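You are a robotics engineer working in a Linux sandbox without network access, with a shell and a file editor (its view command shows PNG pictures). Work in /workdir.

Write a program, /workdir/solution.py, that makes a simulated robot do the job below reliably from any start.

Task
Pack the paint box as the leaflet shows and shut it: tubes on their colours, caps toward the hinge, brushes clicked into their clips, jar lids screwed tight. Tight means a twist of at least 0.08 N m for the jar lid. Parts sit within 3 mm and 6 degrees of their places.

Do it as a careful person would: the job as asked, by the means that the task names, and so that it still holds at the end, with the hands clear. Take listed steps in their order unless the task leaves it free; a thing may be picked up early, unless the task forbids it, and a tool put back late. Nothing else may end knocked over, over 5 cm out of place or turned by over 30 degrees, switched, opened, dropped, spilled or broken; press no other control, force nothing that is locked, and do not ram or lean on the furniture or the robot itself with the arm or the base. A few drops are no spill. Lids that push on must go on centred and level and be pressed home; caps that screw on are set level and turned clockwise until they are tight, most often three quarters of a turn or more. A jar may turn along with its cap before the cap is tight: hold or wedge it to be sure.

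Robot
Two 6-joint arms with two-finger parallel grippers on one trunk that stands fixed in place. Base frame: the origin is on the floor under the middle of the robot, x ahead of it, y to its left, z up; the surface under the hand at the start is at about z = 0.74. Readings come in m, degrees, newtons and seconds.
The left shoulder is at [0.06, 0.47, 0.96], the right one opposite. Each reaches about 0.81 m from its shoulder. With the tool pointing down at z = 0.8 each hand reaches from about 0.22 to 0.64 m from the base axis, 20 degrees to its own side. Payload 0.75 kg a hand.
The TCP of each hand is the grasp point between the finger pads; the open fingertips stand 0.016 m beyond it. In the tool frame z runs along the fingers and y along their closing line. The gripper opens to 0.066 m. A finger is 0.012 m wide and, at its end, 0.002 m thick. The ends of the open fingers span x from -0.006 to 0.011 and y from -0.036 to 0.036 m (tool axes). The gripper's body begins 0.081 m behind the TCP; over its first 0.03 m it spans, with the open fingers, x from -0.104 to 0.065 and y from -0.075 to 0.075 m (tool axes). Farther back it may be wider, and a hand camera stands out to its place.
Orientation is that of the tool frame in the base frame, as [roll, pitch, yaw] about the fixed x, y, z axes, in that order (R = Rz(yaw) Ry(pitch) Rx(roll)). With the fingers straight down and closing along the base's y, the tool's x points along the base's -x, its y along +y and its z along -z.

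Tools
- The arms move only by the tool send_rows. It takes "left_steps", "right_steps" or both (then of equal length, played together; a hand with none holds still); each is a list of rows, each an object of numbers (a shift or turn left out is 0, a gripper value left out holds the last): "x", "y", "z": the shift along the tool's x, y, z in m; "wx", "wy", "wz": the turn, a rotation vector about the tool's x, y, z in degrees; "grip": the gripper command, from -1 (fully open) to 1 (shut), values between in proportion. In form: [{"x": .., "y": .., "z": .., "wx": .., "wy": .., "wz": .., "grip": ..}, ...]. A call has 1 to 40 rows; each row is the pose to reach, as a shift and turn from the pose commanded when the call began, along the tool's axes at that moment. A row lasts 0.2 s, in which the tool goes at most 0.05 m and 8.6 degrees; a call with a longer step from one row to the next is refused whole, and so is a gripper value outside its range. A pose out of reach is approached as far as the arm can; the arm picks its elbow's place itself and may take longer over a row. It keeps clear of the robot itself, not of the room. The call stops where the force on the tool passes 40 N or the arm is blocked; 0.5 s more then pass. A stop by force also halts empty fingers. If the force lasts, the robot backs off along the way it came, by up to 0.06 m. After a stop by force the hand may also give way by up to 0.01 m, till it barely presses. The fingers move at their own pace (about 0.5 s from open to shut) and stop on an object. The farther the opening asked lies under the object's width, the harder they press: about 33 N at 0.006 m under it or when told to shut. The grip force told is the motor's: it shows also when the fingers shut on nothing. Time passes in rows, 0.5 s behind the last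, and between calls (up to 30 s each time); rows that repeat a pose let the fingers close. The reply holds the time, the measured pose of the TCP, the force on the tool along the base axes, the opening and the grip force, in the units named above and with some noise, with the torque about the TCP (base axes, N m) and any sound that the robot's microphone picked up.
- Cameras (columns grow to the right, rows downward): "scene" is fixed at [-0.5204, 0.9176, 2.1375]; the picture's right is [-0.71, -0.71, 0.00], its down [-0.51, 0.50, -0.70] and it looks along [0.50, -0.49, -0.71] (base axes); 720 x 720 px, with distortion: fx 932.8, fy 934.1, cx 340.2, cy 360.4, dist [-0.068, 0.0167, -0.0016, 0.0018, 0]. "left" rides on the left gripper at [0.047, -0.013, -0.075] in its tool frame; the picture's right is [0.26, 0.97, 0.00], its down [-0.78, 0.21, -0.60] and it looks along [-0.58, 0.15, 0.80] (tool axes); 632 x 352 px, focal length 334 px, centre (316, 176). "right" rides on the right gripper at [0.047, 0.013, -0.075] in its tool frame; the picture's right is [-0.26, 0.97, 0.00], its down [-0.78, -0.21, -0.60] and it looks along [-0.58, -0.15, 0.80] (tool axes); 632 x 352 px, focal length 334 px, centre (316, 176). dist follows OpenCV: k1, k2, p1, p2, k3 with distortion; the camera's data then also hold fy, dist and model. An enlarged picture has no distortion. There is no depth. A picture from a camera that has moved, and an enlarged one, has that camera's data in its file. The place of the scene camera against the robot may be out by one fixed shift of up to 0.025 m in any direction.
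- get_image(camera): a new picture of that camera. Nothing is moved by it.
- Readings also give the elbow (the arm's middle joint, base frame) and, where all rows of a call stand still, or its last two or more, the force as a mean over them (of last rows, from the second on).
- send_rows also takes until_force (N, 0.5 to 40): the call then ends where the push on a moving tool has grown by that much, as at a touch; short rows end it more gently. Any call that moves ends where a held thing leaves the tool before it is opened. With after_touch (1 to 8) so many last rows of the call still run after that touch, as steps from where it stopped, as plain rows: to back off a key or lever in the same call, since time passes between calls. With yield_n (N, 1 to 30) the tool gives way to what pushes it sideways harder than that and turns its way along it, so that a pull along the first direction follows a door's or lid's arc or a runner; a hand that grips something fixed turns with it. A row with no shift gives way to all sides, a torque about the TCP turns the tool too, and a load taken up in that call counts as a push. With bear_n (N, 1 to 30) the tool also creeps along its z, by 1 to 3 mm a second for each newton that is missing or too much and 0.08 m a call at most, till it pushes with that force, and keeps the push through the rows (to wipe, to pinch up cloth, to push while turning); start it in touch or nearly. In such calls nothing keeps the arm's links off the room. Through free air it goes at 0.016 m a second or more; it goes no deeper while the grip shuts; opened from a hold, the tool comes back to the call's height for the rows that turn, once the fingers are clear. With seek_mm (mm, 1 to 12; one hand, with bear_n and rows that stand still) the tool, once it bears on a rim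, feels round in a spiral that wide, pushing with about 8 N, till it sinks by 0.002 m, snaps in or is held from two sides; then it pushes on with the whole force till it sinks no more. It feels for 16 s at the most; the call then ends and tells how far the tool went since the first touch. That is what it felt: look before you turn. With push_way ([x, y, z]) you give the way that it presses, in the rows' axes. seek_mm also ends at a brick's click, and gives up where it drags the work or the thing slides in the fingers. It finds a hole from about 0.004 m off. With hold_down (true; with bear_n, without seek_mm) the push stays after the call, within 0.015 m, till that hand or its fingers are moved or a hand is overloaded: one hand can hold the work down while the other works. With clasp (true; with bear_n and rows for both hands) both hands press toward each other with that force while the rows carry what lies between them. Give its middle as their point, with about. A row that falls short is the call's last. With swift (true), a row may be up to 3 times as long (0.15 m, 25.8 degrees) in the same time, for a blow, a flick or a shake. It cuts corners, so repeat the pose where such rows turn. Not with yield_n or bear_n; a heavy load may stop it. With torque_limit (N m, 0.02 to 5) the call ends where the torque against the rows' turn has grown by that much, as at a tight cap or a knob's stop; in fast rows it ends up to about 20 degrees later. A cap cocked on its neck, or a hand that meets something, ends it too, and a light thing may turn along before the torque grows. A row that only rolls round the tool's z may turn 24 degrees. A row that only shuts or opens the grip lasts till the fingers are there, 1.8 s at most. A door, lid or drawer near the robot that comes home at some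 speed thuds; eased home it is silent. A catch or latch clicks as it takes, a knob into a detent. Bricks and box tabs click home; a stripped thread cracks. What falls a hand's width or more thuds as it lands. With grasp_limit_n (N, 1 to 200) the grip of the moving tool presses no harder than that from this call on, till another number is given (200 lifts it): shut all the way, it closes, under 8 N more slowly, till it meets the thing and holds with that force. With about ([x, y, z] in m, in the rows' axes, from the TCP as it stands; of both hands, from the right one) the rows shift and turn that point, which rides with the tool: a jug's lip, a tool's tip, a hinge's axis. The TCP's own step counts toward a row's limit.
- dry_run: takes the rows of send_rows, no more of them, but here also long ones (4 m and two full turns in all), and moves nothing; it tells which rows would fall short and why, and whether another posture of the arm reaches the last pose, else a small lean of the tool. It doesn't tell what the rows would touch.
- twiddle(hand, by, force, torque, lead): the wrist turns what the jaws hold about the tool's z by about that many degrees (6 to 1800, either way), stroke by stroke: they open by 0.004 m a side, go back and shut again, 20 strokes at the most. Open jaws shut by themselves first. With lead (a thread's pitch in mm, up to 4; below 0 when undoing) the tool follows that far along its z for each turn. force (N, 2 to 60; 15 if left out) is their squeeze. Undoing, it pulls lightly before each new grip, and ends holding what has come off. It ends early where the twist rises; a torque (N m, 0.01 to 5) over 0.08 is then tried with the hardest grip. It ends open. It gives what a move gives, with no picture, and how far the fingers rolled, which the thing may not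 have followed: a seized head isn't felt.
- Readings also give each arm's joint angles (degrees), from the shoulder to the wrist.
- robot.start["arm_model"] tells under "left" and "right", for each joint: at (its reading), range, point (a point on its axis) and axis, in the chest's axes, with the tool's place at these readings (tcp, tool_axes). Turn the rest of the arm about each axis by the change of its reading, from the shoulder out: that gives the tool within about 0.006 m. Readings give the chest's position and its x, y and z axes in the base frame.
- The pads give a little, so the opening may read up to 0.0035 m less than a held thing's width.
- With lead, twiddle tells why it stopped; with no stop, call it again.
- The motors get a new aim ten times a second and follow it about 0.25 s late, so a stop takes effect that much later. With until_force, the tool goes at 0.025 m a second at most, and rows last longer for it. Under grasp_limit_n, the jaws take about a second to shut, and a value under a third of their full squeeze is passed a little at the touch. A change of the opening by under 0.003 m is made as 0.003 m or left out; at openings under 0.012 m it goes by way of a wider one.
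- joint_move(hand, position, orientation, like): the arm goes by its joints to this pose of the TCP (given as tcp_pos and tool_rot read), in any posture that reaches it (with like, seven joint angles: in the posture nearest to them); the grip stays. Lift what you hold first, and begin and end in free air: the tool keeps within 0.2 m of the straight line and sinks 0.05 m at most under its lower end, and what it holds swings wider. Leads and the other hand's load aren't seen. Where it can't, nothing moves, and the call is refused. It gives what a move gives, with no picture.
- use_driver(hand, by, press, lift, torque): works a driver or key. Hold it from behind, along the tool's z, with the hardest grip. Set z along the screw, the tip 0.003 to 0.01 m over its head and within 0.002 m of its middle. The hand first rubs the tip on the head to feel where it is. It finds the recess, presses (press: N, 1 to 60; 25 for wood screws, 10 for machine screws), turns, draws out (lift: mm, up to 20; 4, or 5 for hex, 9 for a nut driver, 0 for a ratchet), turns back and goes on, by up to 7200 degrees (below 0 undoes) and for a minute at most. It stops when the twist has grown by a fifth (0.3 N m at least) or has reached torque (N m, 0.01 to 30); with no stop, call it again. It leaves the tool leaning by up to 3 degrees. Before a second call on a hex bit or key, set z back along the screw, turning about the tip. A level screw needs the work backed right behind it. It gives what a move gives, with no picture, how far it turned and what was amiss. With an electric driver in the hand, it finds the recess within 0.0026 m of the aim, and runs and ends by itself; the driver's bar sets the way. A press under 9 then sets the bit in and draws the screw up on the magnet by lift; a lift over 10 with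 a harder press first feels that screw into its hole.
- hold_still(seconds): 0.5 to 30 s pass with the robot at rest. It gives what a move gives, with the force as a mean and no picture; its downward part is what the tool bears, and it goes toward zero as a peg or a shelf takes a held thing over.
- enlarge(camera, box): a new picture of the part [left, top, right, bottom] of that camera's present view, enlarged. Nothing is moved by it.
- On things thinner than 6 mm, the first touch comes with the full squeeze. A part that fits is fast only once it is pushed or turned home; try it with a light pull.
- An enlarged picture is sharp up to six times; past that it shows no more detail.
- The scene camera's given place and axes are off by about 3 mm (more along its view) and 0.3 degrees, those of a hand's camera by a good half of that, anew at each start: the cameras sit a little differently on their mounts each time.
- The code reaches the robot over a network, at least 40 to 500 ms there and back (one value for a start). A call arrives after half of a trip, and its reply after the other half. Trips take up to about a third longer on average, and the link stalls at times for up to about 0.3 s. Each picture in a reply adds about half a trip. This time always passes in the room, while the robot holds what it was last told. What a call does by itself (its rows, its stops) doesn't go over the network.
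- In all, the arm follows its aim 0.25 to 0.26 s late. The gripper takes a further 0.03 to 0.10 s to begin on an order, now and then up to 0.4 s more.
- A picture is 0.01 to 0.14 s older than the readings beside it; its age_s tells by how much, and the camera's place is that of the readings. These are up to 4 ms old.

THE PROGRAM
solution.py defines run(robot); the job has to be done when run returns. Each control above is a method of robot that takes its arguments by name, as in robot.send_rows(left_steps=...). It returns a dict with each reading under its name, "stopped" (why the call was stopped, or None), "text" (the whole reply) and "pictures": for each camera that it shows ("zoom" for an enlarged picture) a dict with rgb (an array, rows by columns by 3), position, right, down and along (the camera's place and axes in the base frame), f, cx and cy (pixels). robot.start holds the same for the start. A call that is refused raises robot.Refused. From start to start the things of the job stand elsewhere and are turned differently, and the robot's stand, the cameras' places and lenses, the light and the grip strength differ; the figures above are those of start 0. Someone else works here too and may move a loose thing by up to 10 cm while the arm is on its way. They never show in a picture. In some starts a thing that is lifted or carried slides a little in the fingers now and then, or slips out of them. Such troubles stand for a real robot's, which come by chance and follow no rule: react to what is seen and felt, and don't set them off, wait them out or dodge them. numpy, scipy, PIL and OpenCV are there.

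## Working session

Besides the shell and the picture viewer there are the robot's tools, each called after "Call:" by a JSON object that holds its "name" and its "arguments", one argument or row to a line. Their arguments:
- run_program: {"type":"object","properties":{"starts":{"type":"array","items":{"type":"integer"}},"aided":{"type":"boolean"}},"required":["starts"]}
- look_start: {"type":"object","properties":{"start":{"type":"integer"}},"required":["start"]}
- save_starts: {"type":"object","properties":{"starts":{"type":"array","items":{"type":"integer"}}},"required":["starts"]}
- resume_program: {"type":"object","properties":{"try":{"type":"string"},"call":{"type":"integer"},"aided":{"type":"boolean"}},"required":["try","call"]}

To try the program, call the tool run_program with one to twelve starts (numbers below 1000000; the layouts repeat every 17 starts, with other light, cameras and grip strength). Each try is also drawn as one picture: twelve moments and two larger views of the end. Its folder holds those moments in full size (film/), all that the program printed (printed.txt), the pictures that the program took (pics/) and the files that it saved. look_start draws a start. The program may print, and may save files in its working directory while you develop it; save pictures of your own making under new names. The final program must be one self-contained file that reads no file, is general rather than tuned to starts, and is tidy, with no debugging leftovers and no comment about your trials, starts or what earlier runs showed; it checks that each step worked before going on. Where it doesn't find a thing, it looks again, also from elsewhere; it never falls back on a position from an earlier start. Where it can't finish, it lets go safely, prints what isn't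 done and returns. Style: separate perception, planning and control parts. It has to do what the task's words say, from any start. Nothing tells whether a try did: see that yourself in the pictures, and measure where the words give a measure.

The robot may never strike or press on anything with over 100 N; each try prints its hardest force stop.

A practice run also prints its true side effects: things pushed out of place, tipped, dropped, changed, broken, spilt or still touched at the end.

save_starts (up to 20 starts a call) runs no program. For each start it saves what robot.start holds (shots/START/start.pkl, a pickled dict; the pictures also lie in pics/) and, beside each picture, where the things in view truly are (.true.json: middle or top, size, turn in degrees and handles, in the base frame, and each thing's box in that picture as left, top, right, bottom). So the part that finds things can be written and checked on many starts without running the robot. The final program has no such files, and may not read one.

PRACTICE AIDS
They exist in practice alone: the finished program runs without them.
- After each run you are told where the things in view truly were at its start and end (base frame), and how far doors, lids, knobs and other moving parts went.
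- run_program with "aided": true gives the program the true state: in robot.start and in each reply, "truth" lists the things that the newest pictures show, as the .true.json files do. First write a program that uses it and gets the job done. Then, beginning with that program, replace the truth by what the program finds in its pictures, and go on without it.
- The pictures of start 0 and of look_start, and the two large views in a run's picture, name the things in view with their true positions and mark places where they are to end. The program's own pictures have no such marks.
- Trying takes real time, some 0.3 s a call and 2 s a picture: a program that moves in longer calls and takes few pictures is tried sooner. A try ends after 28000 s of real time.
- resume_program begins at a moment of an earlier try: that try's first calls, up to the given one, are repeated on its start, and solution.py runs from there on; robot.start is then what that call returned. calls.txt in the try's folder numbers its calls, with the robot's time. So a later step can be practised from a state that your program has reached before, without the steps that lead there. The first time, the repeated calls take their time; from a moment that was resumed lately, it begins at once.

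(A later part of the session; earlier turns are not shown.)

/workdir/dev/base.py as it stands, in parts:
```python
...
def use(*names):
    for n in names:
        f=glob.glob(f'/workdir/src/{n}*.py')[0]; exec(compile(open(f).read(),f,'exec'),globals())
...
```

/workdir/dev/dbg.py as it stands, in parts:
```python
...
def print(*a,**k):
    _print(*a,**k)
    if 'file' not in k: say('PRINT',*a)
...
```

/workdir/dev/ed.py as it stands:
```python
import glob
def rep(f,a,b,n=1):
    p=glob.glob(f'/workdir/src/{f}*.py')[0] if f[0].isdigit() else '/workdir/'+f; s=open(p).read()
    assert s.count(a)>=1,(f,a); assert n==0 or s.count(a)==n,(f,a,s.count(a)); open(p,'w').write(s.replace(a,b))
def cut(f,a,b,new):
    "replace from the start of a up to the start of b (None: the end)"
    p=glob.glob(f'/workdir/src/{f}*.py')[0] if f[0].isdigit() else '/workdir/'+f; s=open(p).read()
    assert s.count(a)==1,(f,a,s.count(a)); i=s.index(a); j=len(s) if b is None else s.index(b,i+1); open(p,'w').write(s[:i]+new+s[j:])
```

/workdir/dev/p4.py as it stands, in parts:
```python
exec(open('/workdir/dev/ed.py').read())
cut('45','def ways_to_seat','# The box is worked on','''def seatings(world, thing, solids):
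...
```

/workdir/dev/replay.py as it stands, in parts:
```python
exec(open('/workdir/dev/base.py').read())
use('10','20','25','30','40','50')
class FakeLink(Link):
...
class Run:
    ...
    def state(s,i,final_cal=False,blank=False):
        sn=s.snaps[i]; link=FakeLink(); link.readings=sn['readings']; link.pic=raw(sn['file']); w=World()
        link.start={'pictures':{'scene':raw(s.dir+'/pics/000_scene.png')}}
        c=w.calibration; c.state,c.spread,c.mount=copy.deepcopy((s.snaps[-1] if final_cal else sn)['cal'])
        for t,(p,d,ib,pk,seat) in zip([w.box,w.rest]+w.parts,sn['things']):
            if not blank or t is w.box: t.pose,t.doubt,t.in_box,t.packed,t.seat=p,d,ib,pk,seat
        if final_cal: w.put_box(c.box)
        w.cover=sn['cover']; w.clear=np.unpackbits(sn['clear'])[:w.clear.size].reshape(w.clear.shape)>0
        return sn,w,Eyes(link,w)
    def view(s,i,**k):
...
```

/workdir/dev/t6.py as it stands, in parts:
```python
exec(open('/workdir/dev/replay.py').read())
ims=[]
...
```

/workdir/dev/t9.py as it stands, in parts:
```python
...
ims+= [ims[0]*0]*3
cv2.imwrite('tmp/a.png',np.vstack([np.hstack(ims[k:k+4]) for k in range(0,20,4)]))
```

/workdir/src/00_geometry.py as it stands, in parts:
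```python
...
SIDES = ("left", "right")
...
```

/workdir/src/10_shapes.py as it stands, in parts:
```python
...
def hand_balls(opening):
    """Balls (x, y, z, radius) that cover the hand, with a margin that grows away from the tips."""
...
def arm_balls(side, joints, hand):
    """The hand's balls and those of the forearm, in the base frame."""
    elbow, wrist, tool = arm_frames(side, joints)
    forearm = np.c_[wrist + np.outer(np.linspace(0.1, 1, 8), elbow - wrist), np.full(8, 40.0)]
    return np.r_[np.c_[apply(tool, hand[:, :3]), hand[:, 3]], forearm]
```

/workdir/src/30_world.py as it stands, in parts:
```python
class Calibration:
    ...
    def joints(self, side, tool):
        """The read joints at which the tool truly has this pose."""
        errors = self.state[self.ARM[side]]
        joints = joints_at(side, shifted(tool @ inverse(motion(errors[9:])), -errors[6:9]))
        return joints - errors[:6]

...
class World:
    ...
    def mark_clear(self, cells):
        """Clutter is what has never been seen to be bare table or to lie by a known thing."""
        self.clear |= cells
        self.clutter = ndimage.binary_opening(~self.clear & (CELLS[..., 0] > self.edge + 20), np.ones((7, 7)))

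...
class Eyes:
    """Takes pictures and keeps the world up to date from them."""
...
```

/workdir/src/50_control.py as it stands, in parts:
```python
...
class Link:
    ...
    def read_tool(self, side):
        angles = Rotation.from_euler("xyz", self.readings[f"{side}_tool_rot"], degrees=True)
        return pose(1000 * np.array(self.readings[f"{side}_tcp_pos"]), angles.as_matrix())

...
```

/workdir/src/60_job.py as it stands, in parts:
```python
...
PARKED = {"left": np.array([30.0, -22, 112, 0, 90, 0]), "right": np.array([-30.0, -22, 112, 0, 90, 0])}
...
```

```bash
cd /workdir && ls runs/022_start12 && cut -c1-230 runs/022_start12/log.txt | head -150
```

```text
calls.txt
film
film.png
log.txt
marks.pkl
pics
printed.txt
snaps.pkl
solution.py
[6]      boxfit None 0.95 514 [-1.2 -4.2  0.9 -0.4 -0.1  0.2] err [  5.2 -16.7   0.9   0.2]
[9]      boxfit left 0.98 750 [ 1.5 -0.6  1.8  1.9  1.2 -2.1] err [ 7.9  2.   1.8 -1.9]
[12]      boxfit left 0.98 708 [ 2.1  0.9 -0.2  0.5  0.1  0.2] err [ 1.5 -2.6 -0.2 -0.2]
[14]      boxfit left 0.97 737 [-0.3 -1.1 -0.6 -0.1 -0.2 -0.1] err [-2.5 -2.9 -0.6 -0.4]
[16]      boxfit left 0.97 750 [ 0.3 -0.7 -0.3 -0.2  0.1 -0.1] err [-3.1 -2.2 -0.3 -0.3]
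[18]      boxfit None 0.92 638 [14.1  7.8  1.6 -0.4 -0.1  0.4] err [  5.  -16.1   1.6   0.2]
[21]      boxfit right 0.96 709 [-0.1 -0.2 -2.2  0.3 -0.2 -0.9] err [-3.8  1.9 -2.2  1.6]
[24]      boxfit right 0.97 726 [-3.2  0.6  1.4  0.1  1.1  2.9] err [1.  3.7 1.4 0.6]
[27]      boxfit right 0.98 899 [-0.2 -0.4 -0.4  0.1 -0.   0.1] err [-0.2  0.6 -0.4  0.4]
[30]      boxfit right 0.98 759 [ 0.8  0.4  0.4  0.1 -0.1 -0.1] err [ 0.4 -0.5  0.4  0.2]
[32]      boxfit None 0.92 507 [ 2.2 -2.8  1.5 -0.4 -0.1 -0.1] err [-3.  -2.3  1.5  0.1]
[32] ===== ready t=105 real=84
[34]      boxfit right 0.00 0 [0. 0. 0. 0. 0. 0.] err [-0.3 -0.   0.   0.3]
[37]      boxfit right 0.00 0 [0. 0. 0. 0. 0. 0.] err [-0.3 -0.   0.   0.3]
[39]      boxfit right 0.98 82 [-0.9  1.4  0.8 -0.   0.2 -0.1] err [1.  0.9 0.8 0.2]
[41]      boxfit left 1.00 50 [ 0.7 -1.1  1.9 -0.1 -0.2 -0.2] err [-1.  -0.5  1.9  0.2]
[44]      boxfit left 0.97 116 [-1.  -0.8 -0.9  0.1  0.1  0. ] err [-0.6  0.8 -0.9  0.4]
[46]      boxfit right 0.00 0 [0. 0. 0. 0. 0. 0.] err [-0.2 -0.2  0.   0.5]
[48]      boxfit left 0.76 45 [-0.2 -0.1  0.3 -0.  -0.1 -0.2] err [-0.3  0.   0.3  0.4]
[50]      boxfit right 0.00 0 [0. 0. 0. 0. 0. 0.] err [-0.2 -0.2  0.   0.5]
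[52]      boxfit left 1.00 12 [-0.7  0.1 -0.7  0.1  0.1 -0. ] err [-0.1  0.5 -0.7  0.5]
[54]      boxfit right 0.00 0 [0. 0. 0. 0. 0. 0.] err [-0.2 -0.2  0.   0.5]
[57]      boxfit right 0.84 189 [-1.1 -1.   0.2  0.   0.  -0.1] err [-1.3  0.9  0.2  0.4]
[60]      boxfit right 0.00 0 [0. 0. 0. 0. 0. 0.] err [-0.1  0.1  0.   0.5]
[60] edge 196.0 ERR box [-0.1  0.1  0.   0.5] white tube:7 yellow tube:6 orange tube:5 red tube:7 purple tube:7 blue tube:6 green tube:6 red brush:36 blue brush:inf black brush:inf tin:24 jar:4 jar:6 lid:6 lid:6 False
[60] ===== pack white tube 0 t=261 real=261
[60]   take white tube left [474.7 276.8 749.9] tilt 20 [-19.  31. 110. -29.  25.   9.]
[62]      ok white tube sup 0.98 n 151 col 0.84 sh 0.81 [474.2 276.3 751.7] err [-0.8  0.3  2.7 -0. ]
[65]      settled [-1.  1. -1.] 0.5
[66]      ok white tube sup 0.89 n 235 col 0.83 sh 0.90 [474.1 276.3 751.4] err [-0.9  0.3  2.4  0.1]
[69]      settled [ 0.7 -0.1 -0.3] 0.5
[70]      grip 0.0 -> 20.7
[73]      boxfit None 0.94 383 [-0.6 -1.   2.2 -0.5 -0.2 -0.5] err [-1.1  0.7  2.2  0.1]
[74]      boxfit left 0.93 360 [-0.3 -0.2  0.1  0.1 -0.1  0. ] err [-0.3  0.4  0.1  0.6]
[74]      held 0.82 233 [-0.7  0.1  0.6 -0.1 -0.3  0.6] est [ 0.1  0.2 43.  -0.3] true [ 0.5 -1.4 42.5  0. ] tilt 2
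[77]      settled [-0.6  1.4 -0.1] 0.1
[78]      boxfit left 0.96 294 [ 0.3 -0.6  0.1  0.  -0.  -0.1] err [-0.7 -0.1  0.1  0.4]
[78]      held 0.71 221 [ 0.1  0.  -0.1 -0.2  0.3  0.1] est [-1.5 -0.1 20.9 -0.1] true [-1.5 -1.3 20.5  0. ] tilt 2
[81]      settled [ 0.1 -1.4  0.5] 0.3
[83]      settled [-0.7 -0.1 -0.4] 0.3
[84]   lowered True [-0.1 -0.1  1.3]
[85]      grip 23.0 -> 20.7
[88]      boxfit left 0.96 726 [-0.3 -0.2  0.3  0.1 -0.1 -0.1] err [-0.4 -0.5  0.3  0.5]
[88]      ok white tube sup 0.52 n 112 col 0.61 sh 0.71 [318.7 195.8 761.7] err [ 0.6 -1.4  3.7  0.3]
[88]   packed white tube True [ 0.7  0.5  3.2 -0.2] true [ 0.5 -1.4 -0.5  0. ] tilt 0
[88] ===== pack yellow tube 0 t=305 real=307
[88]   take yellow tube left [417.  379.7 749.4] tilt 0 [-14.  26. 117.  -0.  36.  42.]
[90]      ok yellow tube sup 0.99 n 212 col 0.86 sh 0.83 [417.2 379.4 748.8] err [-0.8 -0.6 -0.2  0.5]
[93]      settled [ 0.  -1.1  0. ] 0.4
[94]      NO yellow tube sup 0.00 n 321 col 0.00 sh 0.88 [417.2 379.4 748.8] err [12.2 77.4 -0.2  8.5]
[94]      NO yellow tube sup 0.00 n 328 col 0.00 sh 0.92 [425.7 380.7 748.8] err [20.7 78.7 -0.2 18.5]
[94] PRINT Trying anew: the yellow tube is not where it was.
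[94]   recover Traceback (most recent call last):   File "solution.py", line 2169, in g     r=f(s,*a,**k)   File "solution.py", line 2053, in pack     self.take(way)     ~~~~~~~~~^^^^^   File "solution.py", line 2169, in g     r=f
[97]      boxfit None 0.89 509 [ 0.  -0.9  1.1 -0.  -0.3 -0. ] err [-1.1 -0.8  1.1  0.5]
[97] ===== pack yellow tube 1 t=316 real=319
[99]      boxfit left 0.96 27 [-0.7 -0.2 -0.3 -0.   0.   0. ] err [-0.4 -0.  -0.3  0.6]
[99]      ok yellow tube sup 0.94 n 220 col 0.80 sh 1.00 [404.3 302.  749.2] err [-0.7 -0.   0.2  0.2]
[99]   take yellow tube left [404.3 302.  749.2] tilt 0 [-25.  28. 114.  -0.  38.  39.]
[101]      ok yellow tube sup 0.99 n 215 col 0.84 sh 0.84 [404.7 301.4 749. ] err [-0.3 -0.6  0.   0. ]
[103]      settled [ 0.5 -0.9  0.1] 0.2
[104]      ok yellow tube sup 0.94 n 318 col 0.79 sh 0.89 [404.9 301.2 748.8] err [-0.1 -0.8 -0.2  0. ]
[105]      settled [ 1.  -0.4  0.3] 0.1
[106]      grip 0.0 -> 21.0
[109]      boxfit None 0.91 339 [-0.6 -0.6  1.9 -0.5 -0.2 -0.4] err [-0.8 -0.2  1.9  0.1]
[110]      boxfit left 0.95 559 [-0.3 -0.3  0.   0.1  0.  -0. ] err [-0.5 -0.4  0.   0.5]
[110]      held 0.89 377 [ 0.1  0.3 -1.7  0.1  0.9 -0. ] est [ 1.6  1.4 45.   0.1] true [ 2.6  0.4 45.5  0. ] tilt 1
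[113]      settled [ 0.1 -0.   0.7] 0.2
[114]      boxfit left 0.95 413 [-0.3 -0.2  0.5  0.1 -0.   0. ] err [-0.3 -0.5  0.5  0.5]
[114]      held 0.88 369 [-0.1 -0.1  0.2  0.   0.  -0.2] est [-0.1  0.1 21.2  0.3] true [ 0.5 -0.5 21.5  0. ] tilt 0
[117]      settled [0.  0.6 0.3] 0.1
[119]      settled [-0.5  0.4 -0.9] 0.2
[120]   lowered True [ 0.3 -0.4 -0.6]
[121]      grip 23.0 -> 23.1
[124]      boxfit left 0.93 441 [-0.1 -0.  -0.   0.  -0.  -0. ] err [-0.1 -0.6 -0.   0.5]
[124]      ok yellow tube sup 0.95 n 207 col 0.68 sh 0.86 [320.4 164.  755.9] err [-0.6 -0.  -1.1  0.5]
[124]   packed yellow tube True [ 0.4 -0.2 -1.6 -0. ] true [ 1.5 -0.6 -0.5  0. ] tilt 0
[124] ===== pack black brush 0 t=354 real=358
[126]      boxfit left 0.92 86 [-0.5  0.6  0.   0.  -0.   0.1] err [ 0.5 -0.2  0.   0.6]
[129]      boxfit left 0.99 558 [-0.2 -0.4 -0.   0.   0.   0. ] err [-0.5 -0.5 -0.   0.5]
[131]      boxfit left 0.00 0 [0. 0. 0. 0. 0. 0.] err [-0.2 -0.7  0.   0.5]
[133]      boxfit right 0.00 0 [0. 0. 0. 0. 0. 0.] err [-0.2 -0.7  0.   0.5]
[135]      boxfit right 0.96 481 [-0.1 -1.1 -0.1  0.  -0.1  0.1] err [-1.2 -0.7 -0.1  0.6]
[137]      boxfit right 1.00 28 [-1.5  0.2  0.8  0.   0.2  0.1] err [-0.2  0.8  0.8  0.6]
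[140]      boxfit right 0.00 0 [0. 0. 0. 0. 0. 0.] err [-0.3 -0.7  0.   0.5]
[142]      boxfit left 0.95 454 [-0.2 -0.4 -0.8  0.1  0.1 -0. ] err [-0.7 -0.6 -0.8  0.4]
[144]      boxfit right 0.00 0 [0. 0. 0. 0. 0. 0.] err [-0.3 -0.8  0.   0.5]
[146]      boxfit left 0.93 147 [-0.8 -0.2 -0.6  0.   0.  -0.1] err [-0.6 -0.  -0.6  0.4]
[149]      boxfit right 0.93 357 [-0.7  0.3  0.5  0.2 -0.1  0. ] err [-0.1 -0.   0.5  0.5]
[151]      boxfit right 1.00 509 [ 0.1  0.  -0.   0.3 -0.   0.1] err [-0.4 -0.9 -0.   0.5]
[153]      boxfit right 0.00 0 [0. 0. 0. 0. 0. 0.] err [-0.5 -0.8  0.   0.5]
[155]      boxfit right 0.84 534 [-1.2 -0.2  0.5  0.1  0.1 -0. ] err [-0.7  0.3  0.5  0.4]
[157]      boxfit right 0.00 0 [0. 0. 0. 0. 0. 0.] err [-0.4 -0.7  0.   0.5]
[159]      boxfit right 0.97 231 [-0.7  1.1  0.4  0.1  0.1 -0.1] err [0.7 0.  0.4 0.4]
[161]      boxfit left 0.00 0 [0. 0. 0. 0. 0. 0.] err [-0.4 -0.8  0.   0.5]
[163]      boxfit right 0.92 26 [-1.   1.   2.3  0.   0.2 -0.1] err [0.6 0.3 2.3 0.4]
[165]      boxfit left 0.96 669 [-0.5 -0.2 -0.3  0.   0.  -0.1] err [-0.6 -0.3 -0.3  0.4]
[167]      boxfit left 0.71 31 [ 1.1 -0.2  0.7 -0.  -0.1  0.1] err [-0.5 -1.9  0.7  0.6]
[170]      boxfit right 0.00 0 [0. 0. 0. 0. 0. 0.] err [-0.4 -0.8  0.   0.5]
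[172]      boxfit right 0.00 0 [0. 0. 0. 0. 0. 0.] err [-0.4 -0.8  0.   0.5]
[172]   take black brush right [ 391.8 -165.2  755.2] tilt 36 [31. 56. 65. 24. 88. 11.]
[174]      ok black brush sup 0.57 n 131 col 0.46 sh 0.61 [ 392.2 -165.3  752.6] err [-1.1  0.8 -4.4  0.1]
[176]      settled [-0.1  0.5  0.7] 0.3
[177]      ok black brush sup 0.64 n 170 col 0.46 sh 0.60 [ 382.3 -166.8  752.6] err [-1.1  0.4 -3.4 -0.1]
[178]      settled [ 0.2  0.1 -1.1] 0.4
[179]      grip 0.0 -> 9.6
[182]      boxfit None 0.96 327 [-0.1 -0.1  1.6 -0.5 -0.1 -0.6] err [-0.5 -0.7  1.6 -0.1]
[183]      boxfit right 0.69 403 [ 0.2  0.1  0.2  0.1  0.  -0. ] err [-0.3 -1.   0.2  0.5]
[183]      held 0.97 108 [-1.2 -0.9 -0.1  0.   0.7  0.2] est [ 0.2 -1.2 43.5  0.4] true [-0.9 -1.8 48.5  1. ] tilt 4
[186]      settled [-0.4 -0.1 -1. ] 0.1
[187]      boxfit right 0.73 304 [-0.1 -0.2 -0.1  0.2 -0.  -0.1] err [-0.6 -0.7 -0.1  0.4]
[187]      held 0.87 105 [-1.5 -0.2  0.5  0.   1.2  0.2] est [ 1.   0.  16.   0.1] true [-1.9 -0.7 21.5  0. ] tilt 3
[189]      settled [-0.2  0.2 -0.5] 0.4
[196]   lowered False [  0.2  -8.2 -11. ]
[198]      boxfit right 0.70 273 [ 2.5 -2.4  0.   0.2  0.   0.1] err [ 0.3 -0.6  0.  -0.4]
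[198]      held 0.81 73 [ 4.5  0.1 -5.8 -0.   2.5 -0.5] est [-3.1  0.2 24.1  0.7] true [-5.3  0.  30.5  0. ] tilt 39
[199]      settled [0.4 0.  0.5] 0.4
[206]   lowered False [ 0.6 -1.4 -1.7]
[208]      boxfit right 0.70 252 [ 2.1 -1.3  0.1  0.1 -0.   0. ] err [ 0.4 -0.4  0.1 -0.4]
[208]      held 0.81 70 [ 0.6 -0.  -0.6 -0.1  0.1  0.2] est [-1.4  0.4 17.9 -0.2] true [-3.2  0.9 24.5 -1. ] tilt 34
[211]      settled [ 0.3 -0.3 -0.1] 0.2
[218]    ! send_rows ['stopped in row 2 (right hand): the force on the tool passed its limit at 40 N (the readings are from after the stop); the commanded pose is now the measured one']
[218] PRINT Trying anew: stopped in row 2 (right hand): the force on the tool passed its limit at 40 N (the readings are from after the stop); the commanded pose is now the measured one.
[218]   recover in shift_aim     return self.send(aims + aims[-1:], **options)            ~~~~~~~~~^^^^^^^^^^^^^^^^^^^^^^^^^^^^^   File "solution.py", line 1679, in send     raise Trouble(reply["stopped"] or "a pose was out of rea
[222]      boxfit None 0.96 345 [ 0.6 -0.7  1.6 -0.6 -0.1 -0.5] err [-0.2 -0.7  1.6 -0.8]
[222]   recover in shift_aim     return self.send(aims + aims[-1:], **options)            ~~~~~~~~~^^^^^^^^^^^^^^^^^^^^^^^^^^^^^   File "solution.py", line 1679, in send     raise Trouble(reply["stopped"] or "a pose was out of rea
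[226]      boxfit None 0.95 388 [ 0.6 -0.6  1.5 -0.5 -0.1 -0.5] err [-0.1 -0.7  1.5 -0.8]
[226]   recover in shift_aim     return self.send(aims + aims[-1:], **options)            ~~~~~~~~~^^^^^^^^^^^^^^^^^^^^^^^^^^^^^   File "solution.py", line 1679, in send     raise Trouble(reply["stopped"] or "a pose was out of rea
[230]      boxfit None 0.93 454 [ 0.6 -0.5  1.5 -0.4 -0.1 -0.4] err [ 0.  -0.7  1.5 -0.8]
[230] ===== pack black brush 1 t=653 real=702
[231]    ! send_rows ['heard: thud']
[232]      boxfit right 0.91 577 [ 0.5 -0.4  0.2  0.1 -0.1 -0. ] err [ 0.1 -0.6  0.2 -0.4]
[232]      NO black brush sup 0.53 n 120 col 0.64 sh 0.72 [424.6 110.2 783. ] err [-0.4  3.2 16.   0.1]
[235]      boxfit right 0.97 778 [ 0.6 -0.3 -0.3  0.  -0.   0.1] err [ 0.  -0.9 -0.3 -0.3]
[238]      boxfit left 0.92 634 [ 0.3 -0.6 -0.1  0.   0.  -0. ] err [-0.3 -0.8 -0.1 -0.4]
[240]      boxfit left 0.91 243 [ 0.1 -0.4 -0.5  0.1 -0.1 -0. ] err [-0.2 -0.6 -0.5 -0.4]
[242]      boxfit left 0.94 97 [ 0.2 -0.4  0.   0.  -0.1  0. ] err [-0.3 -0.8  0.  -0.3]
[244]      boxfit left 0.00 0 [0. 0. 0. 0. 0. 0.] err [ 0.1 -0.5  0.  -0.3]
[246]      boxfit left 1.00 22 [ 1.4  0.2  1.6  0.  -0.1  0.1] err [ 0.4 -1.9  1.6 -0.2]
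[248]      boxfit right 0.84 528 [-1.   1.   2.  -0.   0.2 -0.1] err [ 1.   0.5  2.  -0.5]
[251]      boxfit right 0.00 0 [0. 0. 0. 0. 0. 0.] err [ 0.3 -0.4  0.  -0.3]
[254]      boxfit right 0.98 93 [ 0.1 -0.8  0.1 -0.   0.1  0.1] err [-0.5 -0.5  0.1 -0.2]
[257]      boxfit right 0.00 0 [0. 0. 0. 0. 0. 0.] err [ 0.2 -0.4  0.  -0.3]
[260]      boxfit right 0.00 0 [0. 0. 0. 0. 0. 0.] err [ 0.2 -0.4  0.  -0.3]
[262]      boxfit right 0.97 714 [ 0.  -0.1  0.   0.2 -0.1  0. ] err [ 0.1 -0.5  0.  -0.3]
[266]      boxfit left 0.94 451 [ 0.2  0.5 -0.3  0.1  0.  -0. ] err [ 0.7 -0.6 -0.3 -0.4]
[268]      boxfit left 0.00 0 [0. 0. 0. 0. 0. 0.] err [ 0.2 -0.5  0.  -0.3]
[270]      boxfit left 0.93 754 [ 0.2  0.2  0.1  0.  -0.  -0.1] err [ 0.4 -0.6  0.1 -0.4]
[272]      boxfit left 0.91 836 [-0.1  0.1 -0.   0.   0.  -0. ] err [ 0.3 -0.4 -0.  -0.4]
[272] PRINT Trying anew: the black brush is not to be found.
[272]   recover  File "solution.py", line 2034, in attempt     if step(*arguments, count):        ~~~~^^^^^^^^^^^^^^^^^^^   File "solution.py", line 2169, in g     r=f(s,*a,**k)   File "solution.py", line 2047, in pack     self.lo
```

```bash
cd /workdir && cut -c1-200 runs/022_start12/log.txt | tail -n +151 | grep -v boxfit | grep -v "recover "
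```

```text
[275] ===== pack black brush 2 t=854 real=908
[308]    ! send_rows ['stopped in row 13 (right hand): the arm was blocked; the commanded pose is now the measured one']
[308] PRINT Trying anew: stopped in row 13 (right hand): the arm was blocked; the commanded pose is now the measured one.
[311] ===== pack tin 0 t=998 real=1052
[311]   take tin right [ 408.4 -339.6  752.2] tilt 0 [ 20.  25. 115.   0.  39.  32.]
[313]      ok tin sup 0.97 n 163 col 0.77 sh 0.96 [ 412.3 -335.6  757.8] err [ 0.3 -0.6 -1.2  0.2]
[314]      settled [ 0.4  0.3 -0.1] 0.3
[315]      ok tin sup 0.96 n 271 col 0.80 sh 1.00 [ 412.  -335.7  758.4] err [-0.  -0.7 -0.6  0. ]
[316]      settled [-0.4 -0.6  0.4] 0.2
[317]      grip 0.0 -> 49.2
[321]      held 0.90 299 [ 0.2 -0.1 -0.5 -0.1  0.5 -0. ] est [-0.7 -0.4 43.7  0.2] true [ 0.6 -0.8 44.   0. ] tilt 1
[323]      settled [ 0.1 -0.5  0.5] 0.4
[324]      held 0.78 299 [-0.2 -0.1  0.3 -0.1  0.6 -0.2] est [ 0.7  0.1 21.9  0.4] true [ 1.6  0.2 23.   0. ] tilt 1
[327]      settled [-0.1  0.4 -0. ] 0.2
[329]   lowered True [-0.5  0.1  0.6]
[330]      grip 54.6 -> 54.3
[333]      ok tin sup 0.64 n 139 col 0.58 sh 0.93 [430.9 -42.8 761.8] err [-1.1  1.2 -5.2  0.1]
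[333]   packed tin False [-1.6 -1.1 -5.2 -0.6] true [ 0.6 -0.8  0.  -1. ] tilt 0
[333] ===== pack tin 1 t=1030 real=1082
[333]   take tin left [430.9 -42.8 761.8] tilt 25 [ -49.   55.   58.  -21.   49. -129.]
[337]      ok tin sup 0.62 n 135 col 0.66 sh 0.89 [431.1 -45.8 762.1] err [-0.9 -1.8 -4.9 -0.1]
[338]      settled [0.2 1.  0.4] 0.1
[339]      ok tin sup 0.71 n 173 col 0.75 sh 1.00 [431.4 -45.1 763.7] err [-0.6 -1.1 -3.3 -0.4]
[340]      settled [0.3 0.1 0.8] 0.1
[341]      grip 0.0 -> 49.2
[345]      held 0.88 170 [-0.8  0.8 -1.1  0.5  2.3  0.3] est [ 0.2  0.3 43.9  0.3] true [-1.6  1.3 46.   1. ] tilt 1
[346]      settled [-0.3 -0.7 -0. ] 0.2
[347]      held 0.90 171 [-0.2  0.   0.2 -0.1  1.3  0.2] est [ 1.  -0.2 21.3 -0.3] true [-1.6  0.3 23.   0. ] tilt 3
[348]      settled [-0.4  0.3 -0.5] 0.3
[350]   lowered False [ 0.7 -2.6  6. ]
[352]      held 0.93 169 [ 0.4  0.1  0.1 -0.  -1.3 -0. ] est [-0.2  2.1 21.3  0.3] true [-2.5  3.3 24.   1. ] tilt 7
[355]      settled [-1.1  1.6 -3.3] 0.4
[357]   lowered False [ 0.5 -2.3  5.7]
[359]      held 0.94 170 [ 0.6 -0.   0.2 -0.2 -3.2 -0.1] est [-1.1 -0.8 21.3  0.1] true [-3.6  0.4 24.   1. ] tilt 9
[362]      settled [ 0.6 -0.2 -0.5] 0.3
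[364]   lowered False [ 0.5 -2.9  6.3]
[366]      held 0.95 170 [ 0.3 -0.  -0.1 -0.3 -1.7 -0.1] est [-0.8  0.5 19.6  0.2] true [-3.6  1.4 23.   1. ] tilt 7
[369]      settled [0.7 0.3 0. ] 0.5
[370]   lowered False [ 2.6 -1.4  8.7]
[372]      held 0.93 170 [ 0.1 -0.  -0.1 -0.1 -0.3 -0. ] est [ 3.   1.2 26.6 -0.2] true [ 0.4  2.2 30.   1. ] tilt 5
[375]      settled [ 2.  -0.7  1.5] 0.3
[376]   lowered False [ 2.6 -2.1  8.8]
[378]      held 0.94 170 [ 0.   0.  -0.1 -0.1 -0.3 -0.1] est [-0.2 -1.3 20.6 -0. ] true [-2.6  0.3 24.   1. ] tilt 4
[379]      settled [ 0.2 -0.5  0.2] 0.3
[380]   lowered False [ 1.8 -1.7  8.8]
[381] PRINT Trying anew: the tin doesn't go in.
[388]      held 0.90 169 [ 0.2  0.1 -0.6  0.1 -1.5 -0.3] est [-323.6   -6.    37.8   88.1] true [-325.1   -8.4   40.    88. ] tilt 4
[391]      grip 54.6 -> 54.3
[394]      ok tin sup 0.70 n 179 col 0.83 sh 0.99 [407.8 279.2 756.6] err [-0.2 -0.8 -2.4  0.3]
[394] ===== pack tin 2 t=1122 real=1177
[394]   take tin left [407.8 279.2 756.6] tilt 16 [-24.  36.  95.  -8.  64. -22.]
[396]      ok tin sup 0.83 n 121 col 0.76 sh 0.96 [407.2 280.1 756.3] err [-0.8  0.1 -2.7  0.3]
[399]      settled [1.  0.3 0.5] 0.2
[400]      ok tin sup 0.84 n 172 col 0.73 sh 1.00 [407.6 279.8 757.6] err [-0.4 -0.2 -1.4  0.4]
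[401]      settled [0.1 0.2 0.5] 0.2
[402]      grip 0.0 -> 49.2
[406]      held 0.70 240 [-1.3  0.8  0.1  1.   3.3  1. ] est [-0.8 -1.7 41.6 -0.7] true [-2.7 -0.7 44.   0. ] tilt 0
[409]      settled [ 0.7 -0.3  2.1] 0.3
[410]      held 0.73 236 [ 0.   0.  -0.2  0.2  1.2 -0. ] est [ 0.6  0.4 24.2  0.4] true [-1.6  1.3 26.   1. ] tilt 3
[413]      settled [ 0.3  1.  -0.5] 0.2
[415]   lowered False [ 0.3 -2.1  5.6]
[417]      held 0.67 229 [ 1.8  0.2 -0.6  0.6 -3.3  0.5] est [ 2.4  1.4 31.5 -0.7] true [-1.6  2.3 34.   0. ] tilt 13
[420]      settled [2.3 0.2 2.5] 0.3
[421]   lowered False [ 2.4 -2.3 11.2]
[423]      held 0.54 172 [-0.1  0.4 -1.5  0.8 -0.1 -0.7] est [ 0.9  1.1 25.7  0.9] true [-2.6  2.3 27.   2. ] tilt 8
[426]      settled [-0.5 -0.1 -1.3] 0.2
[427]   lowered False [ 2.6 -1.6 11. ]
[429]      held 0.74 249 [-0.1  0.1 -0.6  0.6 -0.2 -0.3] est [-0.  -0.2 22.4  0.5] true [-2.6  1.3 24.   1. ] tilt 7
[432]      settled [ 1.3 -2.2  2.8] 0.3
[433]   lowered False [ 0.5 -2.2 13.2]
[435]      held 0.64 243 [-0.   0.1  0.1  0.1 -0.2 -0.3] est [ 1.2  1.4 27.7  0.5] true [-1.6  2.3 29.   1. ] tilt 6
[438]      settled [-0.4 -0.  -1.2] 0.3
[440]   lowered False [ 0.7 -3.2  5.7]
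[442]      held 0.66 175 [ 1.7 -0.2 -0.1 -1.1 -8.   1.2] est [-2.1 -0.6 20.  -1.9] true [-4.6  0.4 22.  -1. ] tilt 16
[445]      settled [-1.3 -0.2 -2.6] 0.2
[447]   lowered False [ 0.8 -2.5  6.2]
[448] PRINT Trying anew: the tin doesn't go in.
[455]      held 0.88 171 [ 0.9 -0.1 -0.4 -0.7 -8.8 -0.8] est [-323.7   -8.4   35.4   88. ] true [-325.2  -10.4   38.    88. ] tilt 10
[458]      grip 54.6 -> 54.3
[461]      ok tin sup 0.84 n 183 col 0.81 sh 1.00 [408.5 280.  757. ] err [-0.5 -1.  -2.   0.4]
[461] ===== pack jar 0 t=1219 real=1283
[461]   take jar right [ 319.4 -277.3  757. ] tilt 0 [ 36.  20. 126.   0.  34.  58.]
[464]      ok jar sup 0.96 n 129 col 0.82 sh 0.99 [ 320.1 -279.4  755.5] err [ 0.1 -1.4 -2.5  0.1]
[465]      settled [ 0.1  0.3 -0. ] 0.5
[466]      ok jar sup 0.95 n 184 col 0.80 sh 1.00 [ 320.1 -279.1  756.6] err [ 0.1 -1.1 -1.4  0.2]
[467]      settled [-0.4 -0.4 -1.1] 0.1
[468]      grip 0.0 -> 33.3
[472]      held 0.88 173 [-0.4 -0.6 -0.9 -0.5 -0.7 -0.2] est [ 1.2 -0.1 45.2  0.4] true [ 0.1  1.2 47.   1. ] tilt 1
[474]      settled [-0.3 -0.2 -0.3] 0.4
[475]      held 0.83 173 [-0.1 -0.1  0.1  0.2 -0.2  0.3] est [ 0.5 -0.2 21.4 -0.3] true [-0.9  1.2 23.   0. ] tilt 1
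[476]      settled [-0.7  0.1 -0.1] 0.4
[478]   lowered True [ 0.2 -0.5 -1.1]
[479]      grip 40.4 -> 40.2
[482]      ok jar sup 0.90 n 124 col 0.60 sh 0.98 [309.3 -50.2 762.7] err [-0.7 -1.2 -3.3 -0.3]
[482]   packed jar True [ 0.8 -0.3 -3.3  0.4] true [0.1 1.2 0.  1. ] tilt 0
[482] ===== pack lid 0 t=1256 real=1319
[483]   take lid right [ 284.7 -334.4  744.7] tilt 0 [ 31.  16. 139.  -0.  25.  30.]
[485]      ok lid sup 1.00 n 62 col 0.77 sh 1.00 [ 284.7 -334.2  744.2] err [-0.3 -0.2 -0.8  0.3]
[486]      settled [0.6 0.1 0. ] 0.1
[487]      ok lid sup 1.00 n 83 col 0.78 sh 1.00 [ 284.7 -334.2  744.6] err [-0.3 -0.2 -0.4  0.3]
[488]      settled [ 0.3  0.2 -0. ] 0.3
[489]      grip 0.0 -> 32.7
[493]      held 0.97 70 [-0.5 -0.2 -0.3  0.  -0.9  0.1] est [ 2.2  0.6 43.9 -0.4] true [ 2.2  2.1 45.  -0. ] tilt 1
[496]      settled [ 0.9 -1.1 -1.1] 0.4
[497]      held 1.00 71 [ 0.1  0.  -0.   0.2 -0.3  0. ] est [ 1.1  0.9 13.5 -0. ] true [ 1.2  2.1 14.  -0. ] tilt 0
[500]      settled [-0.   0.1  0.8] 0.3
[502]   lowered True [0.4 1.2 3.7]
[503]      grip 44.0 -> 43.8
[506]      ok lid sup 0.87 n 62 col 0.90 sh 1.00 [309.5 -49.4 785.5] err [-0.5 -0.4 -1.5 -0.4]
[506]   packed lid True [-0.1 -0.1  0.5  0.3] true [ 0.1  1.2  2.  -0. ] tilt 0
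[506] ===== end t=1288 real=1351
[506] PRINT calls 506 pics 149 real 1351 cpu 283 sim 1288.0
```

View /workdir/runs/022_start12/film.png

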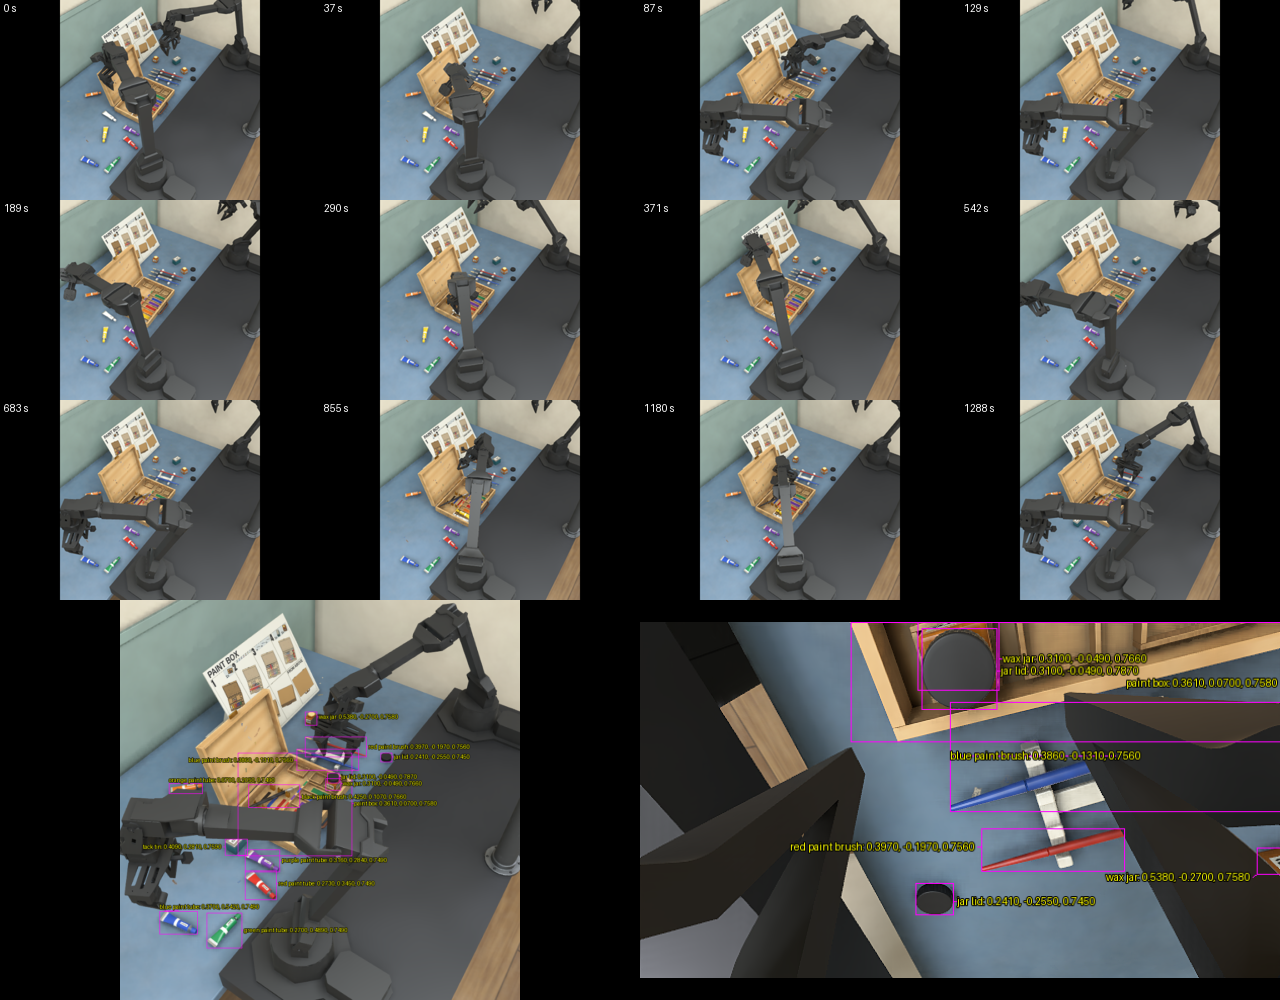

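```bash
cd /workdir && cat > tmp/e.py <<'EOF'
exec(open('/workdir/dev/ed.py').read())
rep('dev/replay.py',"use('10','20','25','30','40','50')","use('10','20','25','30','40','45','50','60')")
rep('dev/replay.py',"for t,(p,d,ib,pk,seat) in zip","for t,(p,d,ib,pk,seat,*_) in zip")
rep('dev/replay.py',"w.cover=sn['cover']; w.clear=np.unpackbits(sn['clear'])[:w.clear.size].reshape(w.clear.shape)>0\n        return sn,w,Eyes(link,w)",
"w.cover=sn['cover']; w.edge=sn.get('edge',215); w.mark_clear(np.unpackbits(sn['clear'])[:w.clear.size].reshape(w.clear.shape)>0)\n        e=Eyes(link,w); e.scene_shift=sn.get('shift'); return sn,w,e")
EOF
python3 tmp/e.py; cat > dev/t8.py <<'EOF'
exec(open('/workdir/dev/replay.py').read())
R=Run('022*')
for sn in R.snaps:
    if 298<sn['n']<312:
        L=FakeLink(); L.readings=sn['readings']; print(sn['n'],sn['cam'],[L.joints(s).round() for s in SIDES],[L.read_tool(s)[:3,3].round() for s in SIDES])
ims=[]
for i,sn in enumerate(R.snaps):
    if 33<sn['n']<=60:
        im=cv2.imread(sn['file']); cv2.putText(im,str(sn['n'])+sn['cam'],(5,25),0,.9,(0,255,255),2); ims.append(cv2.resize(im,None,fx=.7,fy=.7,interpolation=cv2.INTER_AREA))
cv2.imwrite('tmp/a.png',np.vstack([np.hstack(ims[k:k+3]) for k in range(0,12,3)]))
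EOF
python3 dev/t8.py; sed -n 303,310p runs/022_start12/calls.txt
```

```text
300 right [array([ 69., -45., 142., -33.,  92., -72.]), array([ 65.,  -2., 102., -12.,  64., 161.])] [array([ 200.,  525., 1015.]), array([ 262., -122., 1023.])]
303 right [array([ 69., -45., 142., -33.,  92., -72.]), array([  38.,   27.,   67.,  -28.,   61., -155.])] [array([ 200.,  525., 1015.]), array([ 562., -178., 1016.])]
305 right [array([ 69., -45., 142., -33.,  92., -72.]), array([ 59.,  45.,  28.,  22., 117.,  51.])] [array([ 200.,  525., 1015.]), array([ 265.,   -4., 1030.])]
307 right [array([ 69., -45., 142., -33.,  92., -72.]), array([-23.,  39.,  39.,  23.,  98.,  85.])] [array([ 200.,  525., 1015.]), array([ 588., -611., 1031.])]
311 scene [array([ 69., -46., 142., -33.,  92., -72.]), array([-43.,  13.,  78.,  22., 108.,  28.])] [array([ 200.,  524., 1016.]), array([ 372., -668., 1060.])]
303 972.0 s get_image
304 981.5 s send_rows
305 981.6 s get_image
306 991.0 s send_rows
307 991.0 s get_image
308 996.7 s send_rows
309 997.5 s joint_move
310 998.3 s joint_move
```

View /workdir/tmp/a.png

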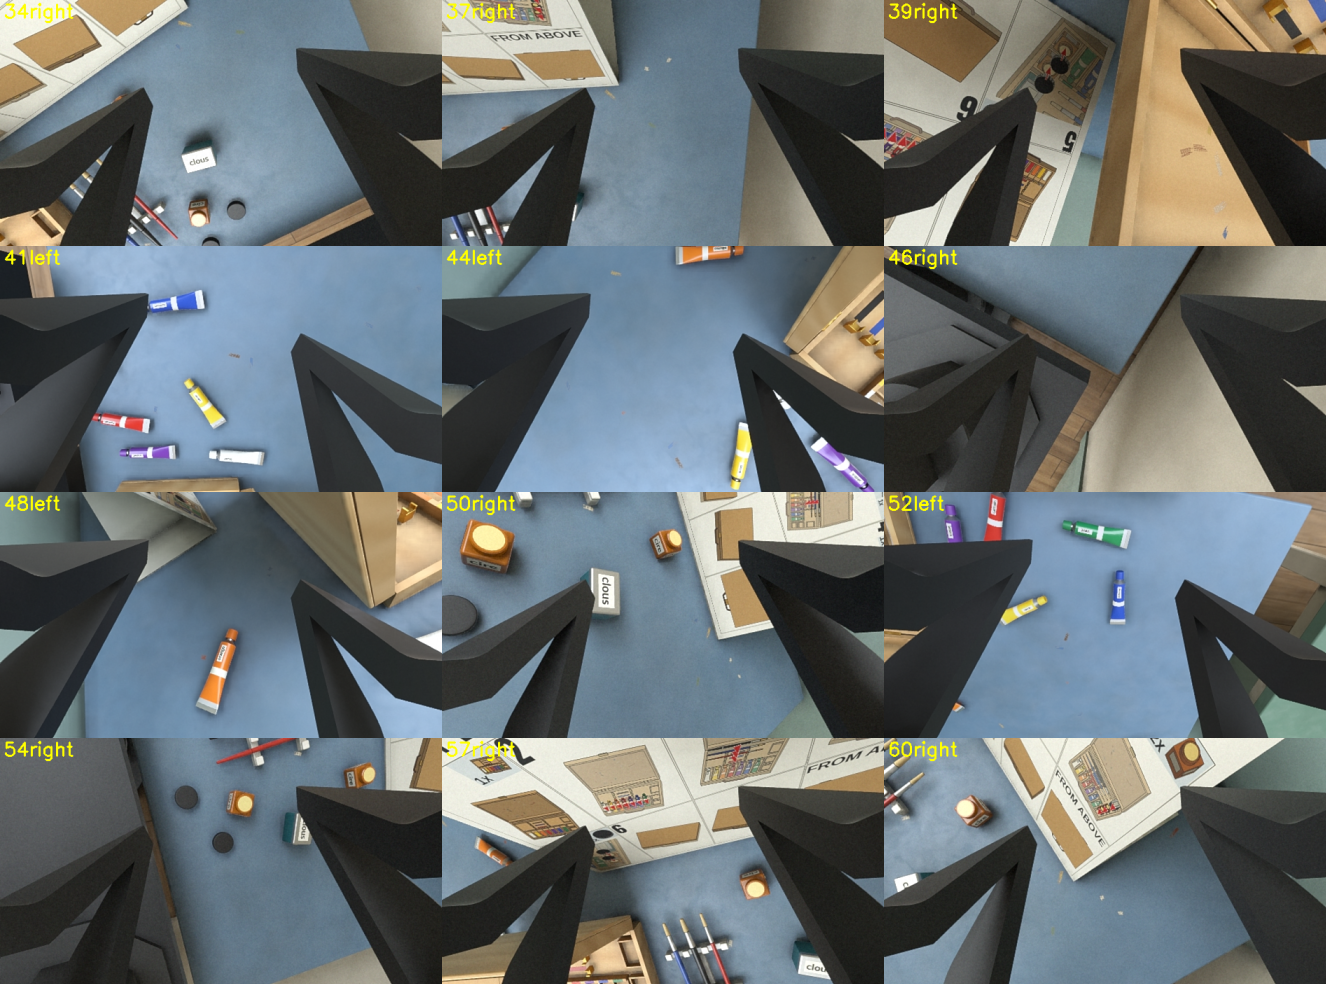

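```bash
cd /workdir && cat > dev/t8.py <<'EOF'
exec(open('/workdir/dev/replay.py').read())
for q in ([-43,13,78,22,108,28],[-23,39,39,23,98,85],PARKED['right']):
    b=arm_balls('right',np.array(q,float),hand_balls(66)); k=np.argmin(b[:,1]-b[:,3]); print(q,b[k],(b[:,1]-b[:,3]).min())
ims=[cv2.resize(cv2.imread(f'shots/{s}/pics/000_scene.png'),(480,480),interpolation=cv2.INTER_AREA) for s in (12,11,13,7,4,16)]
cv2.imwrite('tmp/a.png',np.vstack([np.hstack(ims[:3]),np.hstack(ims[3:])]))
EOF
python3 dev/t8.py
```

```text
[-43, 13, 78, 22, 108, 28] [ 400.95 -809.21 1127.09   24.  ] -833.2132510120394
[-23, 39, 39, 23, 98, 85] [ 549.67 -744.24 1117.72   24.  ] -768.2374432069882
[-30. -22. 112.   0.  90.   0.] [ 257.48 -654.45 1149.63   22.  ] -676.4520762554675
```

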